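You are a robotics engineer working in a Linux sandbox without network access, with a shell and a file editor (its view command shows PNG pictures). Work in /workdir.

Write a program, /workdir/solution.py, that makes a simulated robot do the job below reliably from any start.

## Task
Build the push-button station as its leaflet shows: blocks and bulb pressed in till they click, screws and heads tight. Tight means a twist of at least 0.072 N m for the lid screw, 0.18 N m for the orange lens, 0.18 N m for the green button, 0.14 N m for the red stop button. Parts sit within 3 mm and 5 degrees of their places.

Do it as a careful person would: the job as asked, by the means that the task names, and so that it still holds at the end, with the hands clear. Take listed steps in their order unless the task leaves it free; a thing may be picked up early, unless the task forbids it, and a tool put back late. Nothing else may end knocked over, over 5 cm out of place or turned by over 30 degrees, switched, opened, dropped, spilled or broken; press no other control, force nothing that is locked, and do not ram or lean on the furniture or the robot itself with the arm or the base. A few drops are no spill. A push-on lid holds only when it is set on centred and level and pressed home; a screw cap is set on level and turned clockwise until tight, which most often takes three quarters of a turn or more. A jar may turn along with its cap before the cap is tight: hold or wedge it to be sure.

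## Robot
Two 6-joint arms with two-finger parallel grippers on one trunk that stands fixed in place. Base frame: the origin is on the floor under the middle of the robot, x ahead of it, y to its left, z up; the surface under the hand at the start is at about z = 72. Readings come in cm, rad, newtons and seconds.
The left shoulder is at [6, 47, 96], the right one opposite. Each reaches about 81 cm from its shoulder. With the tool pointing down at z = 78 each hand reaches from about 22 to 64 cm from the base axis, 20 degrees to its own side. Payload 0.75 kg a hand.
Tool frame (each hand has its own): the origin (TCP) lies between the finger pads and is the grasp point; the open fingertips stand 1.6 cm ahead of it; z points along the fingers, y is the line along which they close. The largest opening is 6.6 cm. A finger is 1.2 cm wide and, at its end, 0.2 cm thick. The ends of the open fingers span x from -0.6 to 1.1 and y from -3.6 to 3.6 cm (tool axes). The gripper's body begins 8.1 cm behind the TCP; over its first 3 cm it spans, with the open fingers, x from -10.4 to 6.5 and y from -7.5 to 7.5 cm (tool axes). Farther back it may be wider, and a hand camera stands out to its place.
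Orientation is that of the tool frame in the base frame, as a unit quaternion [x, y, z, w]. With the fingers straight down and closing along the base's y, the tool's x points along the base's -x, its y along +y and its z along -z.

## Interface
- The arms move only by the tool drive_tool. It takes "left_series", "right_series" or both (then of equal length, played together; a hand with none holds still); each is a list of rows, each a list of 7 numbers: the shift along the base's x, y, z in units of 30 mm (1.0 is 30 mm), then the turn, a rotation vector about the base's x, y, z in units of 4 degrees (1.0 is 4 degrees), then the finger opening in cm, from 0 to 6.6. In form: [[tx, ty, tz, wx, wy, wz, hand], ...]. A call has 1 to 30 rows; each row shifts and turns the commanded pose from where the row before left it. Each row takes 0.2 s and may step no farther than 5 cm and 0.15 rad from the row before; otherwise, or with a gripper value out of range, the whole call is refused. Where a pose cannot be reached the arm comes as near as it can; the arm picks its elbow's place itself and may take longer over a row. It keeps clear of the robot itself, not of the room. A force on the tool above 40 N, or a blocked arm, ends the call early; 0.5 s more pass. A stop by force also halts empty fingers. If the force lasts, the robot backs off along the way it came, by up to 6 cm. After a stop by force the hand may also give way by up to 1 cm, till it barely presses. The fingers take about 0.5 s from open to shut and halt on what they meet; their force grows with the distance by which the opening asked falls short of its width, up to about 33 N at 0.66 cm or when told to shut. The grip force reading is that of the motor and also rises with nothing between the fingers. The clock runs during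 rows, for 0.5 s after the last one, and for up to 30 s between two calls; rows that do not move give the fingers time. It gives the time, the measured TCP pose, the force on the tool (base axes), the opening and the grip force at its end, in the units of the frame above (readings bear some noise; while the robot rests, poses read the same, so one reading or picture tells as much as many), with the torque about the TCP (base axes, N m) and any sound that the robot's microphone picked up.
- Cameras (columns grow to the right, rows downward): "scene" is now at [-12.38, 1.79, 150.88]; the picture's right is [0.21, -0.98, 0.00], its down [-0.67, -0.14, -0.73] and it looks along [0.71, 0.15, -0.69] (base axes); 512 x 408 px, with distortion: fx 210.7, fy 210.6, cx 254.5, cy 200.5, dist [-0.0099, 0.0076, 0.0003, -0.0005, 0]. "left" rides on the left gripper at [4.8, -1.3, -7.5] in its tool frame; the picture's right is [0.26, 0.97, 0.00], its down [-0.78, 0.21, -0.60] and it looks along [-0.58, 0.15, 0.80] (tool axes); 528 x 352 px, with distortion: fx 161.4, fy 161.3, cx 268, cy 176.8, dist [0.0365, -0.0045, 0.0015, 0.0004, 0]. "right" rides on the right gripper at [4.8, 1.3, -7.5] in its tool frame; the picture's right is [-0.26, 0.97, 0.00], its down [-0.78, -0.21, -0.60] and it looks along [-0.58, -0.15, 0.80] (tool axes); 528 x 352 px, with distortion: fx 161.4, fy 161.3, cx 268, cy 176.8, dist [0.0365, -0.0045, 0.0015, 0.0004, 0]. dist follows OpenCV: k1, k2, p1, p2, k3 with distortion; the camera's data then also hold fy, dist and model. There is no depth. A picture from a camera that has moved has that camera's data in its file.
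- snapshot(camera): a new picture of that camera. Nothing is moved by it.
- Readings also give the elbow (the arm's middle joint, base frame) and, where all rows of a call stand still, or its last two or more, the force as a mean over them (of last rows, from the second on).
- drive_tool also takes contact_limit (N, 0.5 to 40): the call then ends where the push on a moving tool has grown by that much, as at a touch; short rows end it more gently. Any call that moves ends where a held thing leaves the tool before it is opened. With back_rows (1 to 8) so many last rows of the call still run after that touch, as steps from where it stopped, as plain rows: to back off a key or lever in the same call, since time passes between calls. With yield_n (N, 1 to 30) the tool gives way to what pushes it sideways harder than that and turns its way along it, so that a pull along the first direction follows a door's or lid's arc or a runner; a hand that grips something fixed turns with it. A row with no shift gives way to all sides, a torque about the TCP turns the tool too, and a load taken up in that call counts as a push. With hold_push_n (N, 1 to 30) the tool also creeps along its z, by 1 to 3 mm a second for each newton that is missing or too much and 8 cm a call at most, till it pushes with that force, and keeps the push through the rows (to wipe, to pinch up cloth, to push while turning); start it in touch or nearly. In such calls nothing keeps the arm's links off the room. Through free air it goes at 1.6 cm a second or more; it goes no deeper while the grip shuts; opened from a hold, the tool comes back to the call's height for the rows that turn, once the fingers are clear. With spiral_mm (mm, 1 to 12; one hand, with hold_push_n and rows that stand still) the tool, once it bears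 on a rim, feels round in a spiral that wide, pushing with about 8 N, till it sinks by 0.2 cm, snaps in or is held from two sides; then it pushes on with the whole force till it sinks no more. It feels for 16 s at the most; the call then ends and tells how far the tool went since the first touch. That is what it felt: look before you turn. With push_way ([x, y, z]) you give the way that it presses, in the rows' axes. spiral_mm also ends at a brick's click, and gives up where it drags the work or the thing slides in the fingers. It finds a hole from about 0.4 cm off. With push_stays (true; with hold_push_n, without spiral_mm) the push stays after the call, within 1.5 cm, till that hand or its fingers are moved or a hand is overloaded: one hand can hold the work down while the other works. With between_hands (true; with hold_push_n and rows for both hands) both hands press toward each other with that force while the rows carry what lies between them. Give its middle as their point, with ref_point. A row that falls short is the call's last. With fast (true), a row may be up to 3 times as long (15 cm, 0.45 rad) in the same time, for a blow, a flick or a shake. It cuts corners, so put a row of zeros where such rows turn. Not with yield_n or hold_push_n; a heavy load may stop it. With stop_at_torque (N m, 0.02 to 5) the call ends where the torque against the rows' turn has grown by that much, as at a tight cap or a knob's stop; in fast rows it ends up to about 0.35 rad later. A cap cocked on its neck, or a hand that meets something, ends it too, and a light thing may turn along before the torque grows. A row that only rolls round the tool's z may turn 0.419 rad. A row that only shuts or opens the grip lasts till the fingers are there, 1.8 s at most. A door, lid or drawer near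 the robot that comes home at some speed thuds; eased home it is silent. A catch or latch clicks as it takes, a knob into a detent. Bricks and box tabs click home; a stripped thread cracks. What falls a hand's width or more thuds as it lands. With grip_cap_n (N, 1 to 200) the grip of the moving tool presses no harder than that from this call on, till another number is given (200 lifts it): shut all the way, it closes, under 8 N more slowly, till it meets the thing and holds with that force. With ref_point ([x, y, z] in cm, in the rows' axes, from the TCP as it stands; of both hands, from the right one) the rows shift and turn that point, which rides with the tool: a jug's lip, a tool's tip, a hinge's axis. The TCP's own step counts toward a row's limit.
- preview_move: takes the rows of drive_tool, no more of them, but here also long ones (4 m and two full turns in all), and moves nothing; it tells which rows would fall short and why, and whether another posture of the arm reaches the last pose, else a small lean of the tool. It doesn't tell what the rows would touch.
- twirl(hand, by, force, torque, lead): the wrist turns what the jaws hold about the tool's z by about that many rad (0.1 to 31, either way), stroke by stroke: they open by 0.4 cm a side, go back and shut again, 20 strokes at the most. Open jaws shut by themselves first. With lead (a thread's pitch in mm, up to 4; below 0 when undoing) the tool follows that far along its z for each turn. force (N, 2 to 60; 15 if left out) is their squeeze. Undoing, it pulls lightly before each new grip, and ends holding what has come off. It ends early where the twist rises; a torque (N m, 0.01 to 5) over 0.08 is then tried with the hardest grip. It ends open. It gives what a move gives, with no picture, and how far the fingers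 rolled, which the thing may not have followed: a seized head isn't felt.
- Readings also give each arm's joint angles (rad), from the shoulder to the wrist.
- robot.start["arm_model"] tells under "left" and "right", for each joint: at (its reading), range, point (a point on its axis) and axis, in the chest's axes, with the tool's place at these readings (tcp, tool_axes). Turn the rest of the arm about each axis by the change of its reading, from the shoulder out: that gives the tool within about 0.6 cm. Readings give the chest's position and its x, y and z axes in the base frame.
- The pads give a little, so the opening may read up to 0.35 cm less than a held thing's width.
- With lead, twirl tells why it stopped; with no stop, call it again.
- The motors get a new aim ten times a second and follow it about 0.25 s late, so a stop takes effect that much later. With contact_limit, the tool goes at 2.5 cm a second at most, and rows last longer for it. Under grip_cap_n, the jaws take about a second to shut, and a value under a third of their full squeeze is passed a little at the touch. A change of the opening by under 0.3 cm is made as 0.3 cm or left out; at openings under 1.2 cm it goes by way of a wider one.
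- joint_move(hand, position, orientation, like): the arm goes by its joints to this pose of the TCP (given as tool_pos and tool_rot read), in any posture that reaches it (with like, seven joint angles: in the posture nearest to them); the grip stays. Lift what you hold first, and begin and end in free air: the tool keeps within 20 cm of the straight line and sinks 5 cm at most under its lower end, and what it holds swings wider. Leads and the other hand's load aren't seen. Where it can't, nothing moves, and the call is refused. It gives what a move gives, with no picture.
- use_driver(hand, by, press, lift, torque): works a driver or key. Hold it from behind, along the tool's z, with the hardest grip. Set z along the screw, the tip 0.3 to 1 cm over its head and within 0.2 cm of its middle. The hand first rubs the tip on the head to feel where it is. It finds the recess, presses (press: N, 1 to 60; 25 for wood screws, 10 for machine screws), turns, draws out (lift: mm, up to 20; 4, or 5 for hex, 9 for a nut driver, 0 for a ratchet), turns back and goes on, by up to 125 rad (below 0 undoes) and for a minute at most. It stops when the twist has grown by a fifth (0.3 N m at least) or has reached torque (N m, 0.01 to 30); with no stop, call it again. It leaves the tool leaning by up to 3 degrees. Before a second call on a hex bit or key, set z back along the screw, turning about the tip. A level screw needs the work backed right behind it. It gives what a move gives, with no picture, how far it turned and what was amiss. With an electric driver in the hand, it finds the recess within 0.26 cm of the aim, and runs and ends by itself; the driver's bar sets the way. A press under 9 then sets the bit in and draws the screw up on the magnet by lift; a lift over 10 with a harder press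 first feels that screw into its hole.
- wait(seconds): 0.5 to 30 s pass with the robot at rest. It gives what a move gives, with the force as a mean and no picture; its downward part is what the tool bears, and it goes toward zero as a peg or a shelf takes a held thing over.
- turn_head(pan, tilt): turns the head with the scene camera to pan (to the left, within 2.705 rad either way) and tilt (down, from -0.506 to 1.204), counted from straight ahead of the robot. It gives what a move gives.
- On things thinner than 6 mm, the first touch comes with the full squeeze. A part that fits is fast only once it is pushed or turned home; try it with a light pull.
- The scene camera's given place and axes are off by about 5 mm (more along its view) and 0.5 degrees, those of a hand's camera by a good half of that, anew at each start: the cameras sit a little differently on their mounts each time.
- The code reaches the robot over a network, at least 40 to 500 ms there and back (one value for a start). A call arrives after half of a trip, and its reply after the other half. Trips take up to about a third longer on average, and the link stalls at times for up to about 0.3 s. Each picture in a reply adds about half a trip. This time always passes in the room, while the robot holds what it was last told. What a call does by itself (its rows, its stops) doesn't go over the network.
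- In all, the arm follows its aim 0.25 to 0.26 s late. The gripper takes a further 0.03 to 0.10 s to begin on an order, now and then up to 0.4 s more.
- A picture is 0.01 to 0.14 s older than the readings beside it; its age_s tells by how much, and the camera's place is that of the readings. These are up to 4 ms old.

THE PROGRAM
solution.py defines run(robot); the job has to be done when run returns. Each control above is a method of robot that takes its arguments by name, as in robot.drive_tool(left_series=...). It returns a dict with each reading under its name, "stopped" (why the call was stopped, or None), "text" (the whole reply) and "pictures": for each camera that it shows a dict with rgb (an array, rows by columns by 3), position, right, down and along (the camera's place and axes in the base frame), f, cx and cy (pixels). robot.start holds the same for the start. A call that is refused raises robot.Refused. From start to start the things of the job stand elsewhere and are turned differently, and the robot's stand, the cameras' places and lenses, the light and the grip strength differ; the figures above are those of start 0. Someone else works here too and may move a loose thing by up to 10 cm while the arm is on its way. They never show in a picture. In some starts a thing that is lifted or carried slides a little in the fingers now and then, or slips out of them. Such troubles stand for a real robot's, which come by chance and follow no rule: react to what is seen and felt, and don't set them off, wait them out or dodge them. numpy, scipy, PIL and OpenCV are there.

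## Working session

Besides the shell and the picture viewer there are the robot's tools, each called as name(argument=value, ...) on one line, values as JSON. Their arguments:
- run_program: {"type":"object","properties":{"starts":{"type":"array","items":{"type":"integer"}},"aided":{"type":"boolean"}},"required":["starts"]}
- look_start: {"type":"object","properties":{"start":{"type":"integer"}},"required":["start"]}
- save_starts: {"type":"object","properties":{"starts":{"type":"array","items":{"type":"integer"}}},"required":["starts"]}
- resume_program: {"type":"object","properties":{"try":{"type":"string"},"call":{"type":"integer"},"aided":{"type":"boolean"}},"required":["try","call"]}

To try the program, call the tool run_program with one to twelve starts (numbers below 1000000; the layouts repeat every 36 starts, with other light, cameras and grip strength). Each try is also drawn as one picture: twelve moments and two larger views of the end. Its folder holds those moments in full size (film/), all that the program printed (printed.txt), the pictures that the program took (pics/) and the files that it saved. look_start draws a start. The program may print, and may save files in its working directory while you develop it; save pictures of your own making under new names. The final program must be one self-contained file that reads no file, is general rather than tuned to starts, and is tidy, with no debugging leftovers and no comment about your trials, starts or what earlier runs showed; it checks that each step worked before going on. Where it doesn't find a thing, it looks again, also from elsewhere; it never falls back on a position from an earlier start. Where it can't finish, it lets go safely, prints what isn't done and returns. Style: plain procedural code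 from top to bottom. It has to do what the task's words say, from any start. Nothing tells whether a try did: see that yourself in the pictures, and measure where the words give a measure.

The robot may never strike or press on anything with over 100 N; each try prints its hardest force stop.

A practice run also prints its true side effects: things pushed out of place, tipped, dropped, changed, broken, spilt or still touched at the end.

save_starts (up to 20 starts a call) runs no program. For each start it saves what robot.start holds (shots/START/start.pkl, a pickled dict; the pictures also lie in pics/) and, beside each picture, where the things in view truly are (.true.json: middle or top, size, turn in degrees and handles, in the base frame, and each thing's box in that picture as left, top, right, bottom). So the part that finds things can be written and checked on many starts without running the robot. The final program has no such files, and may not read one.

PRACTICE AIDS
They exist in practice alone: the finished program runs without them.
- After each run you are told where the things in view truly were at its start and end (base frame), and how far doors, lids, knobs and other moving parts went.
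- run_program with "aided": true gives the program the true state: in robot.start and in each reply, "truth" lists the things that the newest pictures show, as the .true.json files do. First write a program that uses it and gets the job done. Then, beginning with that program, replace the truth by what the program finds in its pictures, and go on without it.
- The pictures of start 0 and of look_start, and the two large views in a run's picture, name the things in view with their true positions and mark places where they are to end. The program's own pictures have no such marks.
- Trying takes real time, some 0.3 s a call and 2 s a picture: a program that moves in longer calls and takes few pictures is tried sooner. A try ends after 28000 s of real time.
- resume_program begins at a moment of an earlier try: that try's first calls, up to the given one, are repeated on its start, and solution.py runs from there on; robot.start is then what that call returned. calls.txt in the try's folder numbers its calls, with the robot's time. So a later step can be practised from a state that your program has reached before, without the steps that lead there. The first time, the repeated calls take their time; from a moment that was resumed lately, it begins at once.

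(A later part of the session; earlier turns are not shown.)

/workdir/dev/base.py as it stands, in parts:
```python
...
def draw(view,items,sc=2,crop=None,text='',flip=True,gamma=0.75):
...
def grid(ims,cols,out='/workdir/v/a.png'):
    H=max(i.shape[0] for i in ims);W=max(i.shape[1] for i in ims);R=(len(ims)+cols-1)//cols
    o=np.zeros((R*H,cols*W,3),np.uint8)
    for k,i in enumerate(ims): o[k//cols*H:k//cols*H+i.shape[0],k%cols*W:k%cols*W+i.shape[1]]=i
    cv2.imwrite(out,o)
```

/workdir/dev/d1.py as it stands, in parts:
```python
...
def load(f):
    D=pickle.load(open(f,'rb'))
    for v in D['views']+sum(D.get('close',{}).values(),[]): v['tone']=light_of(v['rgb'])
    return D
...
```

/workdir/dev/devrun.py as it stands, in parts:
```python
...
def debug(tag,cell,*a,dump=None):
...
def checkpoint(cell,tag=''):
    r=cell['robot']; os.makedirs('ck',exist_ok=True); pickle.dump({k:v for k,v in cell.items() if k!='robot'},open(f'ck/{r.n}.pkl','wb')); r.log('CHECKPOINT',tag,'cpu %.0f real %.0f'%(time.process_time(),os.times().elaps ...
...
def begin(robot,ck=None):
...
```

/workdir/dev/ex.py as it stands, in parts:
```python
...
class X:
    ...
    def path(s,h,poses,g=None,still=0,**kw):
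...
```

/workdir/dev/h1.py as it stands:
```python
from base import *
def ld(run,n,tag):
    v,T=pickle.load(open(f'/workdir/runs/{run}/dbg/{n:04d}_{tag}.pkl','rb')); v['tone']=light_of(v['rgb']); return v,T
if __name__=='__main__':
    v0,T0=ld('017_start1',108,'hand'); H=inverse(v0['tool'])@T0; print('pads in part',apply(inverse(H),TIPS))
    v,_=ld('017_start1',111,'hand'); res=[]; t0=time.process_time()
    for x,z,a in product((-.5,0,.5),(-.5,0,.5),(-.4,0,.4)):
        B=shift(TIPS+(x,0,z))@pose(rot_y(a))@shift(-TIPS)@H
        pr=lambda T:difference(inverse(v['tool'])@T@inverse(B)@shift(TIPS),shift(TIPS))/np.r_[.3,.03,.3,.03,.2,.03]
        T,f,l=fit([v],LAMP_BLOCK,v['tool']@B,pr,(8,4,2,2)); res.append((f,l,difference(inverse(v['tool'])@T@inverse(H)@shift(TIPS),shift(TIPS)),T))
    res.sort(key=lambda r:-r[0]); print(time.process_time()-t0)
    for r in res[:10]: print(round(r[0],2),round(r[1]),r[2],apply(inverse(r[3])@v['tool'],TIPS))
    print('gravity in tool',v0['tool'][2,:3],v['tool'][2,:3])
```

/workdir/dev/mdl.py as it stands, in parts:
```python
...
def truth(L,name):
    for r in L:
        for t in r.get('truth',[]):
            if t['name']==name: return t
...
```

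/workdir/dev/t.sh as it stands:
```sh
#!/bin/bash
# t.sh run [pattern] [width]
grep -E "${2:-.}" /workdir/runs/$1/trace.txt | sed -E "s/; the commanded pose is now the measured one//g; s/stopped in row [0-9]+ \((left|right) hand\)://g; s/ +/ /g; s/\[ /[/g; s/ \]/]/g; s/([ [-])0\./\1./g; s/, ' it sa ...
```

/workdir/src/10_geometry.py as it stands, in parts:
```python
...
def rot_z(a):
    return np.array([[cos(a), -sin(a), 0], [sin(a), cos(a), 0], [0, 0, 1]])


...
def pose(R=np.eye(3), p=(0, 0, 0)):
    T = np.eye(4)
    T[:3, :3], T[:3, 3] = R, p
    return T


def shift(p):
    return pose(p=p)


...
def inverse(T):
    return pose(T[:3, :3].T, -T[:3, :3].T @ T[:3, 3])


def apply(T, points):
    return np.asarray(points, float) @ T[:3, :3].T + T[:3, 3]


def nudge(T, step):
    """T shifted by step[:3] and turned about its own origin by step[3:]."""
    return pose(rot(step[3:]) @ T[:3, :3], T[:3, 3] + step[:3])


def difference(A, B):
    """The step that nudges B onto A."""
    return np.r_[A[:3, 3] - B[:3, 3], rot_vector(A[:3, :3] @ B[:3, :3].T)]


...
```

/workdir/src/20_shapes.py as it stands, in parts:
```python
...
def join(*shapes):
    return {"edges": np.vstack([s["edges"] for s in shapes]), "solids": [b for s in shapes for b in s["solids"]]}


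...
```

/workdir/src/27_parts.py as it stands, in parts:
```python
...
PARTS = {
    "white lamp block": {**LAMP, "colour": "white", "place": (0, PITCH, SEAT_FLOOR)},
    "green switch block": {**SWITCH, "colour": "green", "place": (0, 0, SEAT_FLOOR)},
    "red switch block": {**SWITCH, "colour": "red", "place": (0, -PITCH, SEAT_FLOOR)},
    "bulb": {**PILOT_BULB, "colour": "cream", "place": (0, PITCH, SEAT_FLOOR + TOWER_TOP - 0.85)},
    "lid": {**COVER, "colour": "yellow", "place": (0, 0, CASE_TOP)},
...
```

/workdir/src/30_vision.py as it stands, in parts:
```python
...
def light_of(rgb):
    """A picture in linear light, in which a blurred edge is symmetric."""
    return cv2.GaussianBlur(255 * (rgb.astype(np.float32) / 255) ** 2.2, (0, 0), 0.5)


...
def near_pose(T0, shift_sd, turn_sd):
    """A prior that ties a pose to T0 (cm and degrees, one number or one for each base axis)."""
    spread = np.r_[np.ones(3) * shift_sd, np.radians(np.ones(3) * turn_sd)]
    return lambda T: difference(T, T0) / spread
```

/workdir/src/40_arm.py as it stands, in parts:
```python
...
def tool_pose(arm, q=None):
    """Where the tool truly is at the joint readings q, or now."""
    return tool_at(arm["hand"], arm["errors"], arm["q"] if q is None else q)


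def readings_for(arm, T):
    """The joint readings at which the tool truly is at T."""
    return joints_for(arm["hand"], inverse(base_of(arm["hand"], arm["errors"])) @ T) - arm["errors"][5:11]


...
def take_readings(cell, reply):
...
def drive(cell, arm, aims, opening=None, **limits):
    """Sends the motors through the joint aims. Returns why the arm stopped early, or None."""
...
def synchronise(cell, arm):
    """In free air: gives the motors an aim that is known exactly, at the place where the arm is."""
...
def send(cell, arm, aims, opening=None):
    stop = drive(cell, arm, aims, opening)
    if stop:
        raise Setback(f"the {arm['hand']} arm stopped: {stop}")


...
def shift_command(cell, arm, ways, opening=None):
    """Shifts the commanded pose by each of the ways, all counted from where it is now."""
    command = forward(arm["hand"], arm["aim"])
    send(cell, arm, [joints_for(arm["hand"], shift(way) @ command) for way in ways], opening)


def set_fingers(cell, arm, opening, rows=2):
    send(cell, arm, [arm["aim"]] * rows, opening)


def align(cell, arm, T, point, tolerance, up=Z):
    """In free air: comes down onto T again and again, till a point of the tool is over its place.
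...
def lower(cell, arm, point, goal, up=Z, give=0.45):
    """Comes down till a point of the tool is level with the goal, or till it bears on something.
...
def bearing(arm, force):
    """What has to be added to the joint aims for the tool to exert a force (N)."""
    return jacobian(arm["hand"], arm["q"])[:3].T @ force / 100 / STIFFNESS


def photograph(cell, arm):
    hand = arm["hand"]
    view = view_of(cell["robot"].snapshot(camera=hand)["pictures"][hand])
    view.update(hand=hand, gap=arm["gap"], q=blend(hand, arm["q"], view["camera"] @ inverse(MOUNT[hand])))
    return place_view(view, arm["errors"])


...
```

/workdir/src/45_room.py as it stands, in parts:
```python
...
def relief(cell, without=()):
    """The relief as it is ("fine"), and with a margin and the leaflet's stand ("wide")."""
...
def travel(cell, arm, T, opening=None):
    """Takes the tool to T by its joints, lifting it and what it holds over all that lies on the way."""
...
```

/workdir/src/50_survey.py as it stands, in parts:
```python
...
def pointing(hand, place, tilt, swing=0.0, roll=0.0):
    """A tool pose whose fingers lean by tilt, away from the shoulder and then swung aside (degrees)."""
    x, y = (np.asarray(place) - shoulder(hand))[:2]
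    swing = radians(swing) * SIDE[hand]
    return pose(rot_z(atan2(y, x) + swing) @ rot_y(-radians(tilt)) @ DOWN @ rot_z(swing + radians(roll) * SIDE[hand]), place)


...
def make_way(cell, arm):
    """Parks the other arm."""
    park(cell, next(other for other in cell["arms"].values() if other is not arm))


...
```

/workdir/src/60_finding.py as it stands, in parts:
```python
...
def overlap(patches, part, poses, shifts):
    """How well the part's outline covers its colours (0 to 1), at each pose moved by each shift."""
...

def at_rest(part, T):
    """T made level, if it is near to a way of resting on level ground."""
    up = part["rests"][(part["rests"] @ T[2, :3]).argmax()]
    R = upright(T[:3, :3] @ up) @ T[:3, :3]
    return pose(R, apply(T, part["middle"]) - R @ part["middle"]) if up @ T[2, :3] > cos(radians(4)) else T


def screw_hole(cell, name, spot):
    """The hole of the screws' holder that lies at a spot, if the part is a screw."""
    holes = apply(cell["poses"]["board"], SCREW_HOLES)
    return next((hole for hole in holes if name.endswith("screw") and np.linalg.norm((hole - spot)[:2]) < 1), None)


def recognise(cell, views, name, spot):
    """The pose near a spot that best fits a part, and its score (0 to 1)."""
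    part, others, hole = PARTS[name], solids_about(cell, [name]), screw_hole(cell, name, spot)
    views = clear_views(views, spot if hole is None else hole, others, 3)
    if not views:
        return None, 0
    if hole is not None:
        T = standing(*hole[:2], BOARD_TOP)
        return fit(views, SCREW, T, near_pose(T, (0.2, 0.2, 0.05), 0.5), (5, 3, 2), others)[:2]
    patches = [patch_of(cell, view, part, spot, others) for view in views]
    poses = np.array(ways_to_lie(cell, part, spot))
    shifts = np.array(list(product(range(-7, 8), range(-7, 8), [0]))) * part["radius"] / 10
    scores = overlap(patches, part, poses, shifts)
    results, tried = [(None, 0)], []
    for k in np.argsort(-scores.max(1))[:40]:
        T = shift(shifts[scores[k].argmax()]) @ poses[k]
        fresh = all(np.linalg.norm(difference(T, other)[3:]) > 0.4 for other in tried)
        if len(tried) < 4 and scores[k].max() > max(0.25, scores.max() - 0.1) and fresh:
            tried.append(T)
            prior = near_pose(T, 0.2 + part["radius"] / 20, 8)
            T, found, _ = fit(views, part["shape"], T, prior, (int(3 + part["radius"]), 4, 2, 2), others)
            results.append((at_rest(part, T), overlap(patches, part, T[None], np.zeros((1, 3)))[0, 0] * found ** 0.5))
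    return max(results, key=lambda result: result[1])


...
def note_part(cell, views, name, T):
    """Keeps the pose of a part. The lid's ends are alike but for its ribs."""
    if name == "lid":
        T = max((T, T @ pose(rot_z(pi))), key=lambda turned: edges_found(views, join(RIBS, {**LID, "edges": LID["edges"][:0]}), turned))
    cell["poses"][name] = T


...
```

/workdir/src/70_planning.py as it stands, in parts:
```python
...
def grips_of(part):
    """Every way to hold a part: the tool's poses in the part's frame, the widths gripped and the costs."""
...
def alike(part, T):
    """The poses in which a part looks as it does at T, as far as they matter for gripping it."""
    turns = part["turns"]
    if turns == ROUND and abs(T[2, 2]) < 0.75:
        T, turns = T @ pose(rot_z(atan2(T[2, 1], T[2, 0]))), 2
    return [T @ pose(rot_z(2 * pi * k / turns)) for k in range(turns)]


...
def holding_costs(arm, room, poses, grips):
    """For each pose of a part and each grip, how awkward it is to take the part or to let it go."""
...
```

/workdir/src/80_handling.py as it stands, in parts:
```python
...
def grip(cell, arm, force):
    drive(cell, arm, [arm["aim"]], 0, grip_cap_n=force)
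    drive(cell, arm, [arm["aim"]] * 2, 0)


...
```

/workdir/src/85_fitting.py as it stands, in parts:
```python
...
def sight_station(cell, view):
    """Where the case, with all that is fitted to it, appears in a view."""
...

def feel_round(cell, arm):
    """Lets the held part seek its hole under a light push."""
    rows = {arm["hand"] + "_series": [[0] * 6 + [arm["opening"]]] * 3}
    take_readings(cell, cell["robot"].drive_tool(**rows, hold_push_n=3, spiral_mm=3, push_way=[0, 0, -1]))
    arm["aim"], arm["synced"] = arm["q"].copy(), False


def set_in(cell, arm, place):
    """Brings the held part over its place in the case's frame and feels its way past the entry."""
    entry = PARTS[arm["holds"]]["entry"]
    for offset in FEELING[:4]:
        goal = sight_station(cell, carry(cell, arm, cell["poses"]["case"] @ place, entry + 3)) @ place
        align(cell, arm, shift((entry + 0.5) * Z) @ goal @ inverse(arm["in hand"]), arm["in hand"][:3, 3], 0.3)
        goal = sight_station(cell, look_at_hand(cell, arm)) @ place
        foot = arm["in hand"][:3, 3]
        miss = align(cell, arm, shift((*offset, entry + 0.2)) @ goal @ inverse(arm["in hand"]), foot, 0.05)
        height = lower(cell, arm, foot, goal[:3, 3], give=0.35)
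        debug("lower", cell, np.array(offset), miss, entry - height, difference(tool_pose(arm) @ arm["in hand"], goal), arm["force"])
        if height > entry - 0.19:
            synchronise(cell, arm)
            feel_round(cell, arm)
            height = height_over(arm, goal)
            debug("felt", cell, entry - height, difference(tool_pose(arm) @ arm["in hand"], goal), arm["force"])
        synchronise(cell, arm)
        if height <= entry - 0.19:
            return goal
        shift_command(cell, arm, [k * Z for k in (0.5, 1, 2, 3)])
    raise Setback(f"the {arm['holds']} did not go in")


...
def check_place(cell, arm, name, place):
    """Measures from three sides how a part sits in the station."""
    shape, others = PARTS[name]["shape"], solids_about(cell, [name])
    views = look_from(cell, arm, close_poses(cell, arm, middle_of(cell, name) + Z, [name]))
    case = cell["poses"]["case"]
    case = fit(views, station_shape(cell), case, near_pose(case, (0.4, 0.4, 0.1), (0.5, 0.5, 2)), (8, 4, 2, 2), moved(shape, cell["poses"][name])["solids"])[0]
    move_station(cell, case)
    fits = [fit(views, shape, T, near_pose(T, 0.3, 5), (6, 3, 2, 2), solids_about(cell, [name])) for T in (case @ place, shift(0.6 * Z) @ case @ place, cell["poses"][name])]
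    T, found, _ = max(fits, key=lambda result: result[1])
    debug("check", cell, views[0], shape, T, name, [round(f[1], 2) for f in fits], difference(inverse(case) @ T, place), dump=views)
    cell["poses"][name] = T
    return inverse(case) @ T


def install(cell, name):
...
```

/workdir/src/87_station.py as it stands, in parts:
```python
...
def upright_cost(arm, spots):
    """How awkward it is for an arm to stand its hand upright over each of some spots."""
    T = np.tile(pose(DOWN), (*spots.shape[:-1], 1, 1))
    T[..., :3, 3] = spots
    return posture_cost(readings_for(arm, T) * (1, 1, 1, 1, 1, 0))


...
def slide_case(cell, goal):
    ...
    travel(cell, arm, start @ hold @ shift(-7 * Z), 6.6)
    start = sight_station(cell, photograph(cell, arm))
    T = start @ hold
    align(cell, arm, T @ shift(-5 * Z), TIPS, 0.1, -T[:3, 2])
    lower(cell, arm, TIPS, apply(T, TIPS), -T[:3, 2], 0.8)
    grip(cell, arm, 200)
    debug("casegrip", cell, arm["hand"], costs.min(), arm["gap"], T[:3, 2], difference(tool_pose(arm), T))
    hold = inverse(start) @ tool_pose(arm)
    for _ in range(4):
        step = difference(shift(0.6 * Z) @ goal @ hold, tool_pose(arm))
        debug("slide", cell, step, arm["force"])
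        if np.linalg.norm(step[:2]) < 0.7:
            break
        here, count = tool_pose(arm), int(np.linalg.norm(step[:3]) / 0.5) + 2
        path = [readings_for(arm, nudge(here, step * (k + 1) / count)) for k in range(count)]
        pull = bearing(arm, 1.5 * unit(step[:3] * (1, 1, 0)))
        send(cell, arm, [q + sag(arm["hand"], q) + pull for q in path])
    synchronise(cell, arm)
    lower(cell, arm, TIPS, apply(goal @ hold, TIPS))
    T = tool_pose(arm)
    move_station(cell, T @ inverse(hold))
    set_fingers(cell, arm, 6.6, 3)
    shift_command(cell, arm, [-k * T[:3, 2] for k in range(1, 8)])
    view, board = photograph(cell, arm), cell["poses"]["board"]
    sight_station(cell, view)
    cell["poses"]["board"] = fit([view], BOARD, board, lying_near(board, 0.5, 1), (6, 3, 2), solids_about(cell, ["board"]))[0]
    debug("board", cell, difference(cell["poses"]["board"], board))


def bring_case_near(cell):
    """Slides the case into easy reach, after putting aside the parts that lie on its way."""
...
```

View /workdir/v/a.png

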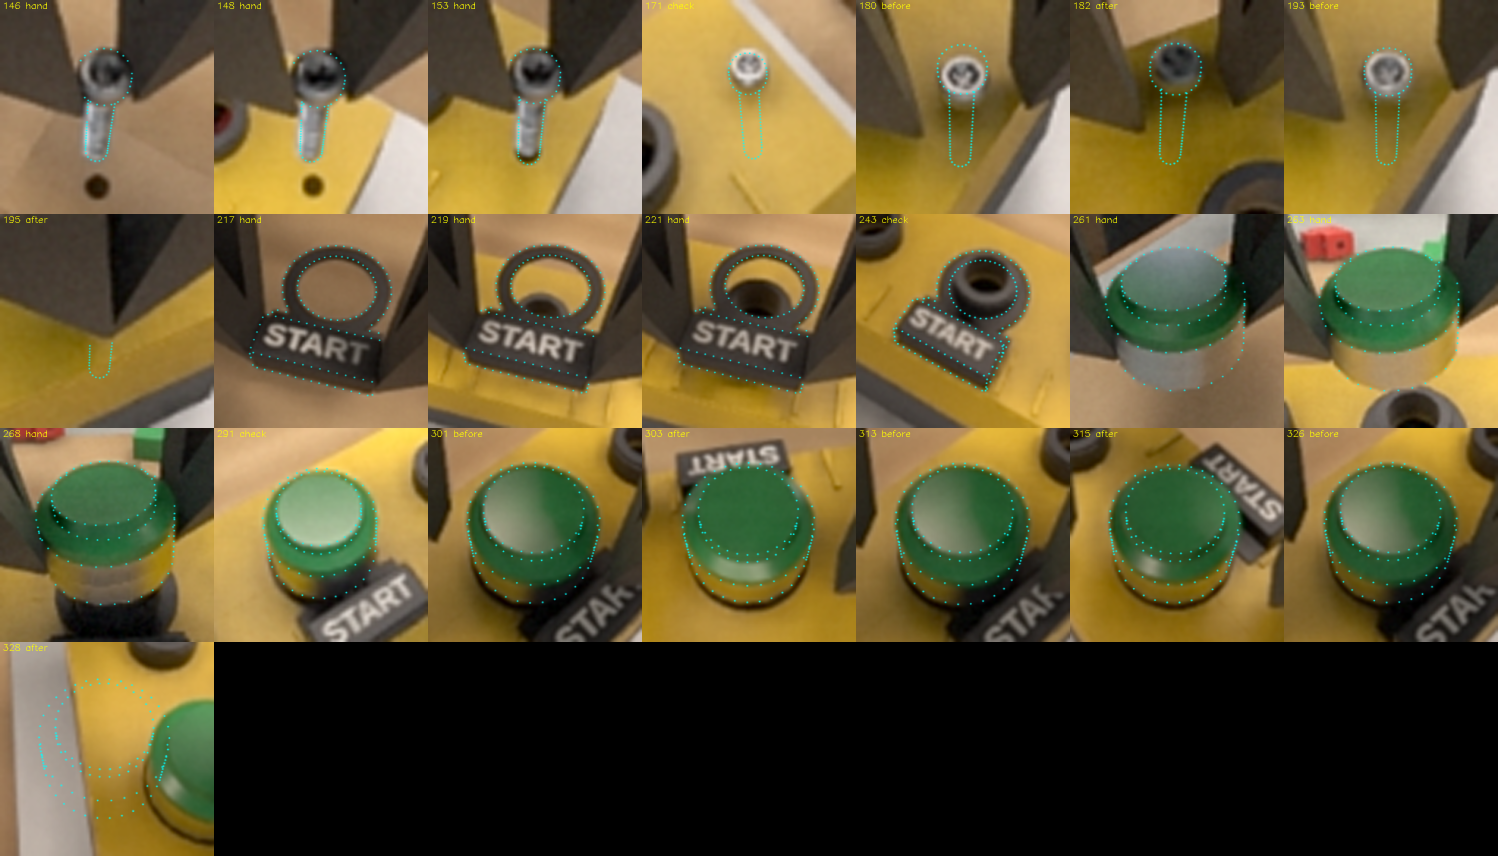

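```bash
cd /workdir && cat > solution.py <<'E'
import sys; sys.path.insert(0,'/workdir/dev')
from devrun import *
def explore(cell,name,tip,width,steps):
    R=cell['robot']; part=PARTS[name]; spot=cell['poses'][name][:3,3]
    arm=min(cell['arms'].values(),key=lambda a:upright_cost(a,np.array([*spot[:2],81.]))); hand=arm['hand']
    def tr(tag):
        m=[arm['moment'][2]]
        if tag=='turned':
          for k in range(2): take_readings(cell,R.wait(seconds=.5)); m.append(arm['moment'][2])
        v=photograph(cell,arm); ts=[t for t in R.last['truth'] if np.linalg.norm((t['centre']-spot)[:2])<1.5 and t['name'][-4:]==name[-4:]]
        g=sight_station(cell,v)@shift(part['place'])
        debug(tag,cell,[(t['centre'],t['yaw']) for t in ts],R.truth['station case']['yaw'],tool_pose(arm)[:3,3]-g[:3,3]-(tip+1.6)*Z,'q6',arm['q'][5],np.array(m),arm['force'],arm['gap']); return g
    make_way(cell,arm); done=0
    up=lambda p:pointing(hand,p,0)@pose(rot_z(-2.8))
    shift_command(cell,arm,[Z,2*Z])
    travel(cell,arm,up(spot+(tip+1.6+3)*Z),width+1.2)
    for k in range(12):
        goal=sight_station(cell,photograph(cell,arm))@shift(part['place'])
        T=up(goal[:3,3]+(tip+1.6)*Z)
        align(cell,arm,shift(.5*Z)@T,np.zeros(3),.07); lower(cell,arm,np.zeros(3),T[:3,3]); synchronise(cell,arm)
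        force,torque=steps[done]
        grip(cell,arm,force); tr('gripped')
        way=-SIDE[hand]*np.eye(6)[5]
        stop=drive(cell,arm,[arm['aim']+way*(.2 if not done else .05)*(j+1) for j in range(28)],stop_at_torque=torque); tr('turned')
        synchronise(cell,arm); set_fingers(cell,arm,width+1.2,3); shift_command(cell,arm,[Z,2*Z]); tr('opened')
        done+=bool(stop) or done>0
        if done==len(steps): break
def run(robot):
    cell=begin(robot); checkpoint(cell,'begin')
    explore(cell,'right screw',3.75,.86,[(15,.08),(20,.11),(33,.15),(33,.25),(33,.6)])
    for name in ['black plate','green button']: install(cell,name)
    explore(cell,name,.9,3,[(10,.15),(15,.25),(20,.35),(33,.5),(33,1.0)])
E
```

```text
(no output)
```

resume_program(try="023_start7", call=180, aided=true)

```text
start 7: the program ran to its end; ended at 873 s after 315 calls; force stops 0; side effects: none; picture: runs/024_start7/film.png
truly, at the start (base frame, cm): station lid middle [33.0, 7.3, 74.8], turned 83.0 degrees; white legend plate middle [53.8, 38.9, 73.3], turned 160.0 degrees; black legend plate middle [42.6, 29.0, 73.3], turned -90.0 degrees; red legend plate middle [42.6, 35.5, 73.3], turned -90.0 degrees; white lamp block middle [43.3, 22.5, 74.5], turned -90.0 degrees; green switch block middle [55.7, 1.6, 73.8], turned 165.0 degrees; red switch block middle [58.0, 11.3, 73.8], turned 0.0 degrees; pilot bulb middle [31.0, 31.1, 73.5], turned -8.0 degrees; lid screw middle [42.3, -11.8, 74.9], turned -90.0 degrees; lid screw middle [42.3, -16.2, 74.9], turned -90.0 degrees; orange lens middle [38.7, -33.4, 73.8], turned -96.0 degrees; green button middle [30.1, -29.6, 73.8], turned 162.0 degrees; red stop button middle [26.5, -17.6, 74.3], turned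 -2.0 degrees; station case middle [45.3, 5.0, 74.8], turned -90.0 degrees; button kit board middle [41.3, 5.0, 73.6], turned -90.0 degrees; red screwdriver middle [50.3, -19.5, 74.4], turned 90.0 degrees
truly, at the end (base frame, cm): station lid middle [38.7, 5.7, 78.3], turned -86.0 degrees; white legend plate middle [53.6, 39.0, 73.3], turned 160.0 degrees; black legend plate middle [38.1, 5.7, 79.7], turned -88.0 degrees; red legend plate middle [42.4, 35.5, 73.3], turned -90.0 degrees; white lamp block middle [43.1, 22.5, 74.5], turned -90.0 degrees; green switch block middle [55.5, 1.7, 73.8], turned 170.0 degrees; red switch block middle [57.9, 11.3, 73.7], turned 0.0 degrees; pilot bulb middle [31.0, 31.2, 73.5], turned 40.0 degrees; lid screw middle [39.2, -2.1, 77.9], turned -81.0 degrees; lid screw middle [42.1, -16.2, 74.9], turned -90.0 degrees; orange lens middle [38.7, -33.4, 73.8], turned -95.0 degrees; green button middle [38.7, 5.7, 80.4], turned 17.0 degrees; red stop button middle [26.3, -17.6, 74.3], turned -2.0 degrees; station case middle [38.7, 5.6, 74.8], turned -86.0 degrees; button kit board middle [41.1, 5.0, 73.6], turned -90.0 degrees; red screwdriver middle [50.1, -19.5, 74.4], turned 90.0 degrees
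```

```bash
cd /workdir && dev/t.sh 024_start7 "RESU|gripped|turned|NOTE" 200 | sed 's/ (the readings.*heard/ heard/; s/(the readings.*//'
```

```text
[180 340s] RESUMED (0.0, '/workdir/runs/023_start7/ck/180.pkl', 180)
[192 360s] gripped [([38.9, -3.8, 78.0], -83.0)] -86.0 [.341 .058 .071] q6 -2.791 [.01] [.85 -.57 1.22] .72
[193 362s] the held thing left the tool [' the held thing left the tool']
[196 364s] turned [([38.7, -3.9, 78.0], -135.0)] -87.0 [.667 .235 -.031] q6 -2.389 [-.01 -.01 -.03] [.53 .63 -.23] .0
[210 380s] gripped [([38.6, -3.9, 78.0], -133.0)] -87.0 [.166 -.012 .009] q6 -2.787 [.02] [-1.04 -.67 -.1] .8
[214 390s] turned [([38.8, -3.8, 78.0], 149.0)] -87.0 [.106 -.288 .058] q6 -1.389 [.07 .03 .05] [-.9 -2.38 -.09] .8
[228 409s] gripped [([38.8, -3.8, 78.0], 150.0)] -87.0 [.169 -.041 .019] q6 -2.789 [-.02] [-.85 -1.6 .09] .78
[232 418s] turned [([38.9, -3.8, 78.0], 70.0)] -86.0 [.103 -.276 .107] q6 -1.389 [.05 .05 .03] [-.58 -1.37 -.34] .78
[245 435s] gripped [([38.9, -3.8, 78.0], 70.0)] -86.0 [.055 -.083 .058] q6 -2.789 [.] [-.42 -1.73 -.02] .78
[249 445s] turned [([38.9, -3.8, 78.0], -7.0)] -86.0 [.015 -.198 .129] q6 -1.399 [.05 .06 .02] [-1.2 -2.52 -.05] .78
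[264 465s] gripped [([38.9, -3.8, 77.9], -8.0)] -86.0 [.176 -.026 .101] q6 -2.793 [-.02] [-.4 -1.63 3.71] .74
[268 474s] turned [([39.0, -3.8, 77.9], -81.0)] -86.0 [.11 -.294 .177] q6 -1.398 [.07 .06 .05] [-2.69 -4.66 .04] .74
[349 628s] it sank and bears again, or is held from two sides ['the right tool went since the first touch: [-.18, -.64, -.55]'
[376 671s] gripped [([38.5, 4.0, 80.7], 29.0)] -86.0 [-.037 -.172 -.041] q6 2.765 [-.01] [.36 -2.17 .6] 2.91
[380 682s] turned [([38.4, 4.1, 80.7], 70.0)] -86.0 [-.033 -.151 -.109] q6 -2.819 [.09 .11 .06] [-1.43 1.06 .09] 2.91
[395 707s] gripped [([38.5, 4.1, 80.6], 70.0)] -86.0 [-.08 -.018 -.185] q6 2.775 [.03] [-.79 1.01 -.3] 2.94
[399 718s] turned [([38.6, 4.0, 80.6], 114.0)] -86.0 [-.162 -.028 -.208] q6 -2.813 [.07 .06 .08] [-1.69 1.29 -.14] 2.94
[415 746s] gripped [([38.5, 4.0, 80.4], 115.0)] -86.0 [-.005 -.439 .118] q6 2.775 [-.03] [1.23 -1.7 .14] 2.91
[416 750s] the torque grew by the amount asked [' the torque grew by the amount asked']
[419 753s] turned [([38.5, 4.0, 80.4], 31.0)] -86.0 [-.403 -.107 .014] q6 .843 [-.08 -.04 -.07] [.92 -1.08 1.84] 2.91
[432 771s] gripped [([38.5, 4.0, 80.4], 30.0)] -86.0 [-.078 -.03 -.015] q6 2.766 [.04] [-1.61 .74 .14] 2.89
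[433 779s] the held thing left the tool [' the held thing left the tool']
[436 782s] turned [([38.5, 4.3, 80.4], 28.0)] -87.0 [-1.255 -1.434 .322] q6 1.702 [.01 -.02 -.01] [-.96 .4 -.29] .0
[449 799s] gripped [([38.5, 4.3, 80.4], 28.0)] -87.0 [-.04 -.127 .111] q6 2.77 [-.04] [-1.07 .43 -.08] 2.89
[450 809s] the held thing left the tool [' the held thing left the tool']
[453 811s] turned [([38.5, 4.4, 80.4], 22.0)] -87.0 [-1.37 -1.302 .274] q6 1.597 [.01 -.01 -.02] [-.76 .29 .03] .0
[468 831s] gripped [([38.5, 4.4, 80.5], 22.0)] -87.0 [.021 -.349 -.048] q6 2.765 [.01] [.23 -1.28 .08] 2.87
[469 839s] the held thing left the tool [' the held thing left the tool']
[472 841s] turned [([38.6, 5.1, 80.4], 18.0)] -86.0 [-.944 -1.145 -.024] q6 1.995 [.01 -.03 -.03] [-.54 -.18 .3] .0
[487 860s] gripped [([38.6, 5.1, 80.4], 18.0)] -86.0 [.029 -.276 .03] q6 2.773 [-.02] [.92 -.95 -.21] 2.89
[488 865s] the held thing left the tool [' the held thing left the tool']
[491 868s] turned [] -86.0 [-.878 -1.343 .025] q6 1.957 [-.04 . -.01] [1.16 -1.59 -.04] .0
```

```bash
cd /workdir/dev && ./t.sh 023_start0 inspect; cat > p1.py <<'E'
from h1 import *
def lda(run,n,tag):
    vs,cell,a,truth=pickle.load(open(f'/workdir/runs/{run}/dbg/{n:04d}_{tag}_all.pkl','rb'))
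    for v in vs: v['tone']=light_of(v['rgb'])
    return vs,cell,a,truth
if __name__=='__main__':
    run,n=sys.argv[1],int(sys.argv[2]); vs,cell,a,truth=lda(run,n,'inspect'); name,spot=a[0],a[2]
    T,sc=recognise(cell,vs,name,spot); print(name,sc,T); cell['poses'][name]=T; p=PARTS[name]
    room=relief(cell,[name]); g=grips_of(p)
    for arm in cell['arms'].values():
        c=holding_costs(arm,room,np.array(alike(p,T)),g); print(arm['hand'],len(g[0]),np.isfinite(c).sum(),c.min())
    im=np.uint8(((room['fine']-72)*60).clip(0,255)); c=((spot[:2]-MAP_CORNER)/MAP_STEP).astype(int)
    im=cv2.resize(im[max(c[0]-50,0):c[0]+50,c[1]-50:c[1]+50][::-1,::-1],(360,360),interpolation=0)
    grid([draw(v,[(p['shape'],T)],sc=3,crop=(spot,60)) for v in vs]+[np.dstack([im]*3)],4)
E
python p1.py 023_start0 339
```

```text
[72 149s] inspect lid .743 [38.934 .165 74.798]
[121 224s] inspect bulb .468 [39.79 11.054 73.447]
[172 299s] inspect right screw .547 [47.434 -16.724 74.908]
[299 571s] inspect black plate 0 [36.864 15.907 73.242]
[339 645s] inspect black plate .393 [33.36 9.747 73.29]
[346 665s] inspect green button .66 [30.035 -12.861 73.933]
black plate 0.3934170676353508 [[ 0.065  0.995  0.07  33.396]
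 [-0.992  0.056  0.114  9.057]
 [ 0.109 -0.077  0.991 72.744]
 [ 0.     0.     0.     1.   ]]
left 192 0 inf
right 192 0 inf
```

View /workdir/v/a.png

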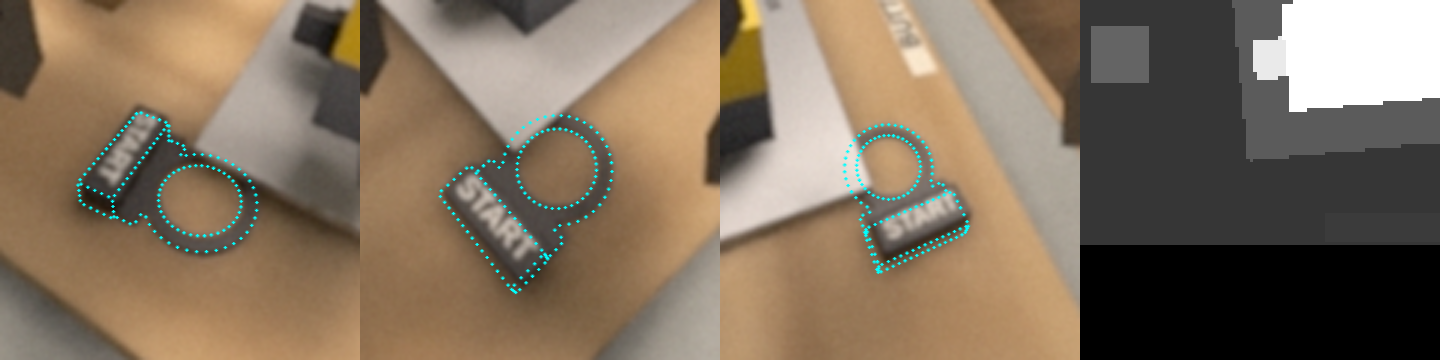

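```bash
cd /workdir && python - <<'E'
p='src/60_finding.py'; s=open(p).read()
a=s.index('def at_rest'); b=s.index('def screw_hole')
s=s[:a]+s[b:]
s=s.replace('''            prior = near_pose(T, 0.2 + part["radius"] / 20, 8)
            T, found, _ = fit(views, part["shape"], T, prior, (int(3 + part["radius"]), 4, 2, 2), others)
            results.append((at_rest(part, T), overlap(patches, part, T[None], np.zeros((1, 3)))[0, 0] * found ** 0.5))
''','''            level = (part["rests"] @ T[2, :3]).max() > 0.999
            for height_sd, tilt_sd, belief in [(0.04, 0.3, 1)] * int(level) + [(0.3, 8, 0.88 if level else 0.95)]:
                prior = near_pose(T, (*[0.2 + part["radius"] / 20] * 2, height_sd), (tilt_sd, tilt_sd, 8))
                T, found, _ = fit(views, part["shape"], T, prior, (int(3 + part["radius"]), 4, 2, 2), others)
                results.append((T, belief * overlap(patches, part, T[None], np.zeros((1, 3)))[0, 0] * found ** 0.5))
''')
open(p,'w').write(s)

p='src/85_fitting.py'; s=open(p).read()
s=s.replace('''            synchronise(cell, arm)
            feel_round''','''            feel_round''').replace('''        synchronise(cell, arm)
        if height <=''','''        if height <=''').replace('''            break
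    synchronise(cell, arm)
''','''            break
    send(cell, arm, [aim])
''').replace('''arm["force"])
        synchronise(cell, arm)
''','''arm["force"])
''')
s=s.replace('''    cell["poses"][name] = T
    return inverse(case) @ T''','''    cell["poses"][name] = T
    return place''')
s=s.replace("[round(f[1], 2) for f in fits]","np.array([f[1] for f in fits])")
open(p,'w').write(s)

p='src/87_station.py'; s=open(p).read()
a=s.index('    for _ in range(4):'); b=s.index('    T = tool_pose(arm)\n')
s=s[:a]+'''    slack = arm["aim"] - arm["q"] + bearing(arm, 5 * Z)
    command = tool_pose(arm)
    for _ in range(6):
        step = difference(goal @ hold, tool_pose(arm)) * (1, 1, 0, 0, 0, 1)
        debug("slide", cell, step, arm["force"], tool_pose(arm)[2, 3] - (goal @ hold)[2, 3])
        if np.linalg.norm(step[:2]) < 0.25:
            break
        count = int(np.linalg.norm(step[:2]) / 0.5) + 2
        send(cell, arm, [readings_for(arm, nudge(command, step * (k + 1) / count)) + slack for k in range(count)])
        command = nudge(command, step)
    send(cell, arm, [arm["q"] + slack - bearing(arm, 5 * Z)] * 2)
'''+s[b:]
open(p,'w').write(s)
p='src/27_parts.py'; s=open(p).read()
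s+='''
# For threaded parts: the twist that is asked for, the height of the fingertips over the foot, and the width there.
THREADS = {"left screw": (0.072, 3.73, 0.86), "right screw": (0.072, 3.73, 0.86), "green button": (0.18, 0.95, 3.0),
           "orange lens": (0.18, 1.0, 2.96), "red stop button": (0.14, 1.85, 3.76)}
'''
open(p,'w').write(s)
E
cat > src/86_tightening.py <<'E'
# ---------------------------------------------------------------- tightening

def take_upright(cell, arm, name, roll, offset):
    """Grips a threaded part from straight above, with its axis offset from the wrist's along the pads."""
    _, height, width = THREADS[name]

    def tool_for(case):
        spot = apply(case, PARTS[name]["place"] + (height + FINGER_TIP) * Z)
        return pointing(arm["hand"], spot, 0) @ pose(rot_z(roll)) @ shift(-offset * X)

    travel(cell, arm, shift(3 * Z) @ tool_for(cell["poses"]["case"]), width + 1.2)
    T = tool_for(sight_station(cell, photograph(cell, arm)))
    align(cell, arm, shift(0.4 * Z) @ T, TIPS, 0.07)
    lower(cell, arm, TIPS, apply(T, TIPS), give=0.3)
    grip(cell, arm, 200)
    debug("gripped", cell, apply(inverse(T) @ tool_pose(arm), TIPS) - TIPS, arm["force"], arm["gap"])


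def turn(cell, arm, step, count, **limits):
    """Rolls the wrist clockwise. Returns why it stopped early, or None."""
    way = -SIDE[arm["hand"]] * np.eye(6)[5]
    return drive(cell, arm, [arm["aim"] + way * step * (k + 1) for k in range(count)], **limits)


def release(cell, arm, opening):
    set_fingers(cell, arm, opening, 3)
    shift_command(cell, arm, [k * Z for k in (0.5, 1.2, 2.2, 3.2)])
E
cat > solution.py <<'E'
import sys; sys.path.insert(0,'/workdir/dev')
from devrun import *
def explore(cell,name):
    R=cell['robot']; part=PARTS[name]; spot=cell['poses'][name][:3,3]; need,_,width=THREADS[name]
    arm=min(cell['arms'].values(),key=lambda a:upright_cost(a,np.array([*spot[:2],81.]))); hand=arm['hand']
    def tr(tag):
        v=photograph(cell,arm); ts=[t for t in R.last['truth'] if np.linalg.norm((t['centre']-spot)[:2])<2.5 and t['name'][-4:]==name[-4:]]
        g=sight_station(cell,v)@shift(part['place'])
        debug(tag,cell,[(t['centre'],t['yaw']) for t in ts],R.truth['station case']['yaw'],apply(inverse(tool_pose(arm)),g[:3,3])[:2],'q6',arm['q'][5],arm['moment'][2],arm['force'],arm['gap']); return g
    make_way(cell,arm)
    for k in range(7):
        take_upright(cell,arm,name,-2.8,.1)
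        stop=turn(cell,arm,.2,28,stop_at_torque=need*.8); tr('turned'); release(cell,arm,width+1.2)
        if stop: break
    checkpoint(cell,'snug')
    for rep in range(2):
        take_upright(cell,arm,name,-.2,PAD_X); q0=arm['q'][5]; out=[]; tr('turned')
        for k in range(40):
            stop=turn(cell,arm,.025,1); out.append('%.0f:%.0f'%(abs(arm['q'][5]-q0)*100,arm['moment'][2]*100))
            if k%10==9 or stop: debug('curve',cell,' '.join(out)); out=[]; tr('turned')
            if stop: break
        release(cell,arm,width+1.2)
def run(robot):
    cell=begin(robot); checkpoint(cell,'begin')
    try:
        install(cell,'lid'); bring_case_near(cell); checkpoint(cell,'berth')
        s=int(os.getcwd().split('start')[-1])
        for name in {7:['right screw'],0:['left screw'],1:['white plate','orange lens'],13:['red plate','red stop button'],2:['black plate','green button']}[s]:
            install(cell,name); checkpoint(cell,name)
            if name in THREADS: explore(cell,name)
    except Setback as e: debug('SETBACK',cell,e); print(e)
E
```

```text
(no output)
```

run_program(starts=[7,0,1,13,2], aided=true)

```text
start 7: the program ran to its end; ended at 628 s after 351 calls; force stops 0; side effects: none; picture: runs/025_start7/film.png
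truly, at the start (base frame, cm): station lid middle [33.0, 7.3, 74.8], turned 83.0 degrees; white legend plate middle [53.8, 38.9, 73.3], turned 160.0 degrees; black legend plate middle [42.6, 29.0, 73.3], turned -90.0 degrees; red legend plate middle [42.6, 35.5, 73.3], turned -90.0 degrees; white lamp block middle [43.3, 22.5, 74.5], turned -90.0 degrees; green switch block middle [55.7, 1.6, 73.8], turned 165.0 degrees; red switch block middle [58.0, 11.3, 73.8], turned 0.0 degrees; pilot bulb middle [31.0, 31.1, 73.5], turned -8.0 degrees; lid screw middle [42.3, -11.8, 74.9], turned -90.0 degrees; lid screw middle [42.3, -16.2, 74.9], turned -90.0 degrees; orange lens middle [38.7, -33.4, 73.8], turned -96.0 degrees; green button middle [30.1, -29.6, 73.8], turned 162.0 degrees; red stop button middle [26.5, -17.6, 74.3], turned -2.0 degrees; station case middle [45.3, 5.0, 74.8], turned -90.0 degrees; button kit board middle [41.3, 5.0, 73.6], turned -90.0 degrees; red screwdriver middle [50.3, -19.5, 74.4], turned 90.0 degrees
truly, at the end (base frame, cm): station lid middle [36.5, 2.6, 78.3], turned -89.0 degrees; white legend plate middle [53.7, 38.9, 73.3], turned 160.0 degrees; black legend plate middle [42.5, 29.0, 73.3], turned -90.0 degrees; red legend plate middle [42.5, 35.5, 73.3], turned -90.0 degrees; white lamp block middle [43.2, 22.5, 74.5], turned -90.0 degrees; green switch block middle [55.5, 1.6, 73.8], turned 173.0 degrees; red switch block middle [58.0, 11.3, 73.7], turned 0.0 degrees; lid screw middle [36.7, -5.2, 77.7], turned -96.0 degrees; lid screw middle [42.2, -16.2, 74.9], turned -90.0 degrees; orange lens middle [38.7, -33.4, 73.8], turned -95.0 degrees; green button middle [30.0, -29.6, 73.8], turned 162.0 degrees; red stop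 button middle [26.4, -17.6, 74.3], turned -2.0 degrees; station case middle [36.5, 2.6, 74.8], turned -89.0 degrees; button kit board middle [41.2, 5.0, 73.6], turned -90.0 degrees; red screwdriver middle [50.2, -19.5, 74.4], turned 90.0 degrees; button station leaflet middle [75.6, -2.5, 85.3], turned -93.0 degrees

start 0: the program ran to its end; ended at 694 s after 416 calls; force stops 0; side effects: none; picture: runs/025_start0/film.png
truly, at the start (base frame, cm): station lid middle [38.8, 0.0, 74.8], turned -90.0 degrees; white legend plate middle [56.5, 42.4, 72.4], turned -24.0 degrees; black legend plate middle [36.6, 15.8, 73.3], turned 177.0 degrees; red legend plate middle [47.6, 30.5, 73.3], turned -90.0 degrees; white lamp block middle [35.3, 26.2, 73.8], turned 158.0 degrees; green switch block middle [61.7, 2.7, 73.8], turned -10.0 degrees; red switch block middle [65.0, 23.9, 72.9], turned 177.0 degrees; pilot bulb middle [39.7, 10.9, 73.5], turned -71.0 degrees; lid screw middle [47.3, -16.8, 74.9], turned -90.0 degrees; lid screw middle [47.3, -21.2, 74.9], turned -90.0 degrees; orange lens middle [32.5, -30.6, 74.2], turned 160.0 degrees; green button middle [30.2, -12.9, 73.8], turned -150.0 degrees; red stop button middle [32.1, -21.5, 74.3], turned -164.0 degrees; button kit board middle [46.3, 0.0, 73.6], turned -90.0 degrees; station case middle [50.3, 0.0, 74.8], turned -90.0 degrees
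truly, at the end (base frame, cm): station lid middle [38.7, -2.2, 78.3], turned -89.0 degrees; white legend plate middle [56.5, 42.4, 72.4], turned -24.0 degrees; black legend plate middle [36.5, 15.7, 73.3], turned 177.0 degrees; red legend plate middle [47.5, 30.4, 73.3], turned -90.0 degrees; white lamp block middle [35.1, 26.2, 73.8], turned 163.0 degrees; green switch block middle [61.6, 2.6, 73.8], turned -13.0 degrees; lid screw middle [47.2, -16.9, 74.9], turned -90.0 degrees; lid screw middle [40.5, 13.1, 73.2], turned -140.0 degrees; orange lens middle [32.4, -30.7, 74.2], turned 160.0 degrees; green button middle [30.1, -13.0, 73.8], turned -150.0 degrees; red stop button middle [32.0, -21.6, 74.3], turned -164.0 degrees; station case middle [38.7, -2.2, 74.8], turned -89.0 degrees; button kit board middle [46.1, -0.1, 73.6], turned -90.0 degrees; red screwdriver middle [55.2, -24.5, 74.4], turned 90.0 degrees; button station leaflet middle [81.0, 2.1, 85.3], turned -85.0 degrees

start 1: the program ran to its end; ended at 406 s after 208 calls; force stops 0; side effects: none; picture: runs/025_start1/film.png
truly, at the start (base frame, cm): station lid middle [33.8, -5.0, 74.8], turned -90.0 degrees; white legend plate middle [53.7, 28.5, 73.3], turned -169.0 degrees; black legend plate middle [30.7, 21.3, 73.3], turned 160.0 degrees; red legend plate middle [42.4, 36.7, 72.4], turned -80.0 degrees; white lamp block middle [31.5, 10.6, 73.8], turned 9.0 degrees; green switch block middle [56.1, -3.7, 73.8], turned -89.0 degrees; red switch block middle [60.7, 13.4, 72.9], turned 4.0 degrees; pilot bulb middle [36.4, 21.8, 73.5], turned 48.0 degrees; lid screw middle [42.3, -21.8, 74.9], turned -90.0 degrees; lid screw middle [42.3, -26.2, 74.9],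 turned -90.0 degrees; orange lens middle [33.4, -17.1, 74.2], turned -105.0 degrees; green button middle [24.9, -34.8, 73.8], turned 138.0 degrees; red stop button middle [29.3, -23.5, 74.3], turned 25.0 degrees; station case middle [45.3, -5.0, 74.8], turned -90.0 degrees; button kit board middle [41.3, -5.0, 73.6], turned -90.0 degrees; red screwdriver middle [50.3, -29.5, 74.4], turned 90.0 degrees
truly, at the end (base frame, cm): station lid middle [36.5, -5.9, 78.3], turned -95.0 degrees; white legend plate middle [53.5, 28.5, 73.3], turned -169.0 degrees; black legend plate middle [30.6, 21.3, 73.3], turned 160.0 degrees; red legend plate middle [42.4, 36.7, 72.4], turned -80.0 degrees; white lamp block middle [31.4, 10.6, 73.8], turned 10.0 degrees; green switch block middle [56.0, -3.7, 73.8], turned -118.0 degrees; red switch block middle [60.7, 13.4, 72.9], turned 4.0 degrees; pilot bulb middle [36.4, 21.7, 73.5], turned -41.0 degrees; lid screw middle [42.2, -21.8, 74.9], turned -90.0 degrees; orange lens middle [42.6, -34.2, 74.2], turned -137.0 degrees; green button middle [24.8, -34.8, 73.8], turned 138.0 degrees; red stop button middle [29.2, -23.5, 74.3], turned 25.0 degrees; button station leaflet middle [71.6, -12.2, 85.3], turned -90.0 degrees; red screwdriver middle [50.2, -29.5, 74.4], turned 90.0 degrees; button kit board middle [41.2, -5.0, 73.6], turned -90.0 degrees; station case middle [36.5, -5.8, 74.8], turned -95.0 degrees
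the white plate was not found

start 13: the program ran to its end; ended at 650 s after 381 calls; force stops 0; side effects: none; picture: runs/025_start13/film.png
truly, at the start (base frame, cm): station lid middle [36.2, 5.2, 74.8], turned -55.0 degrees; white legend plate middle [45.3, 44.5, 72.9], turned 53.0 degrees; black legend plate middle [47.6, 29.0, 73.3], turned -90.0 degrees; red legend plate middle [56.5, 46.8, 72.4], turned -62.0 degrees; white lamp block middle [48.3, 22.5, 74.5], turned -90.0 degrees; green switch block middle [64.2, 28.1, 73.4], turned 0.0 degrees; red switch block middle [64.9, 15.3, 73.3], turned -23.0 degrees; pilot bulb middle [36.5, 19.9, 73.5], turned -45.0 degrees; lid screw middle [47.3, -11.8, 74.9], turned -90.0 degrees; orange lens middle [33.1, -21.1, 74.2], turned -82.0 degrees; green button middle [37.6, -10.3, 73.8], turned -33.0 degrees; red stop button middle [33.9, -30.8, 74.3], turned -67.0 degrees; station case middle [50.3, 5.0, 74.8], turned -90.0 degrees; button kit board middle [46.3, 5.0, 73.6], turned -90.0 degrees; red screwdriver middle [55.3, -19.5, 74.4], turned 90.0 degrees
truly, at the end (base frame, cm): station lid middle [38.4, 5.1, 78.3], turned -88.0 degrees; black legend plate middle [47.6, 29.0, 73.3], turned -90.0 degrees; red legend plate middle [37.9, 0.5, 79.7], turned -87.0 degrees; white lamp block middle [48.3, 22.5, 74.5], turned -90.0 degrees; lid screw middle [47.3, -11.8, 74.9], turned -90.0 degrees; lid screw middle [47.3, -16.2, 74.9], turned -90.0 degrees; orange lens middle [33.1, -21.1, 74.2], turned -82.0 degrees; green button middle [37.6, -10.3, 73.8], turned -33.0 degrees; red stop button middle [38.5, 0.5, 81.0], turned 177.0 degrees; station case middle [38.4, 5.1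, 74.8], turned -88.0 degrees; button kit board middle [46.3, 5.0, 73.6], turned -90.0 degrees; red screwdriver middle [55.3, -19.4, 74.4], turned 90.0 degrees; button station leaflet middle [80.6, 11.2, 85.3], turned -91.0 degrees

start 2: the program ran to its end; ended at 605 s after 391 calls; force stops 0; side effects: none; picture: runs/025_start2/film.png
truly, at the start (base frame, cm): station lid middle [33.8, 5.0, 74.8], turned -90.0 degrees; white legend plate middle [47.4, 46.8, 72.4], turned -68.0 degrees; black legend plate middle [26.3, 13.9, 73.3], turned 34.0 degrees; red legend plate middle [54.6, 42.7, 73.3], turned -164.0 degrees; white lamp block middle [37.3, 43.7, 73.4], turned 76.0 degrees; green switch block middle [55.4, 19.2, 73.8], turned 148.0 degrees; red switch block middle [56.2, 0.9, 73.8], turned -17.0 degrees; pilot bulb middle [31.7, 31.2, 73.5], turned -47.0 degrees; lid screw middle [42.3, -11.8, 74.9], turned -90.0 degrees; lid screw middle [42.3, -16.2, 74.9], turned -90.0 degrees; orange lens middle [27.2, -21.3, 74.2], turned -169.0 degrees; green button middle [37.0, -36.8, 72.9], turned -167.0 degrees; red stop button middle [28.5, -12.3, 74.3], turned 45.0 degrees; red screwdriver middle [50.3, -19.5, 74.4], turned 90.0 degrees; button kit board middle [41.3, 5.0, 73.6], turned -90.0 degrees; station case middle [45.3, 5.0, 74.8], turned -90.0 degrees
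truly, at the end (base frame, cm): station lid middle [37.4, 3.1, 78.3], turned -88.0 degrees; white legend plate middle [47.4, 46.8, 72.4], turned -68.0 degrees; black legend plate middle [36.7, 3.1, 79.7], turned -91.0 degrees; white lamp block middle [37.4, 43.8, 73.4], turned 77.0 degrees; green switch block middle [55.4, 19.2, 73.8], turned 163.0 degrees; red switch block middle [56.2, 0.9, 73.8], turned -23.0 degrees; pilot bulb middle [31.7, 31.1, 73.5], turned -96.0 degrees; lid screw middle [42.3, -11.8, 74.9], turned -93.0 degrees; lid screw middle [42.3, -16.2, 74.9], turned -90.0 degrees; orange lens middle [27.2, -21.3, 74.2], turned -169.0 degrees; green button middle [37.4, 3.1, 80.4], turned -41.0 degrees; red stop button middle [28.5, -12.3, 74.3], turned 45.0 degrees; station case middle [37.4, 3.1, 74.8], turned -88.0 degrees; button kit board middle [41.3, 5.0, 73.6], turned -90.0 degrees; red screwdriver middle [50.3, -19.5, 74.4], turned 90.0 degrees; button station leaflet middle [74.9, 16.5, 85.3], turned -102.0 degrees
```

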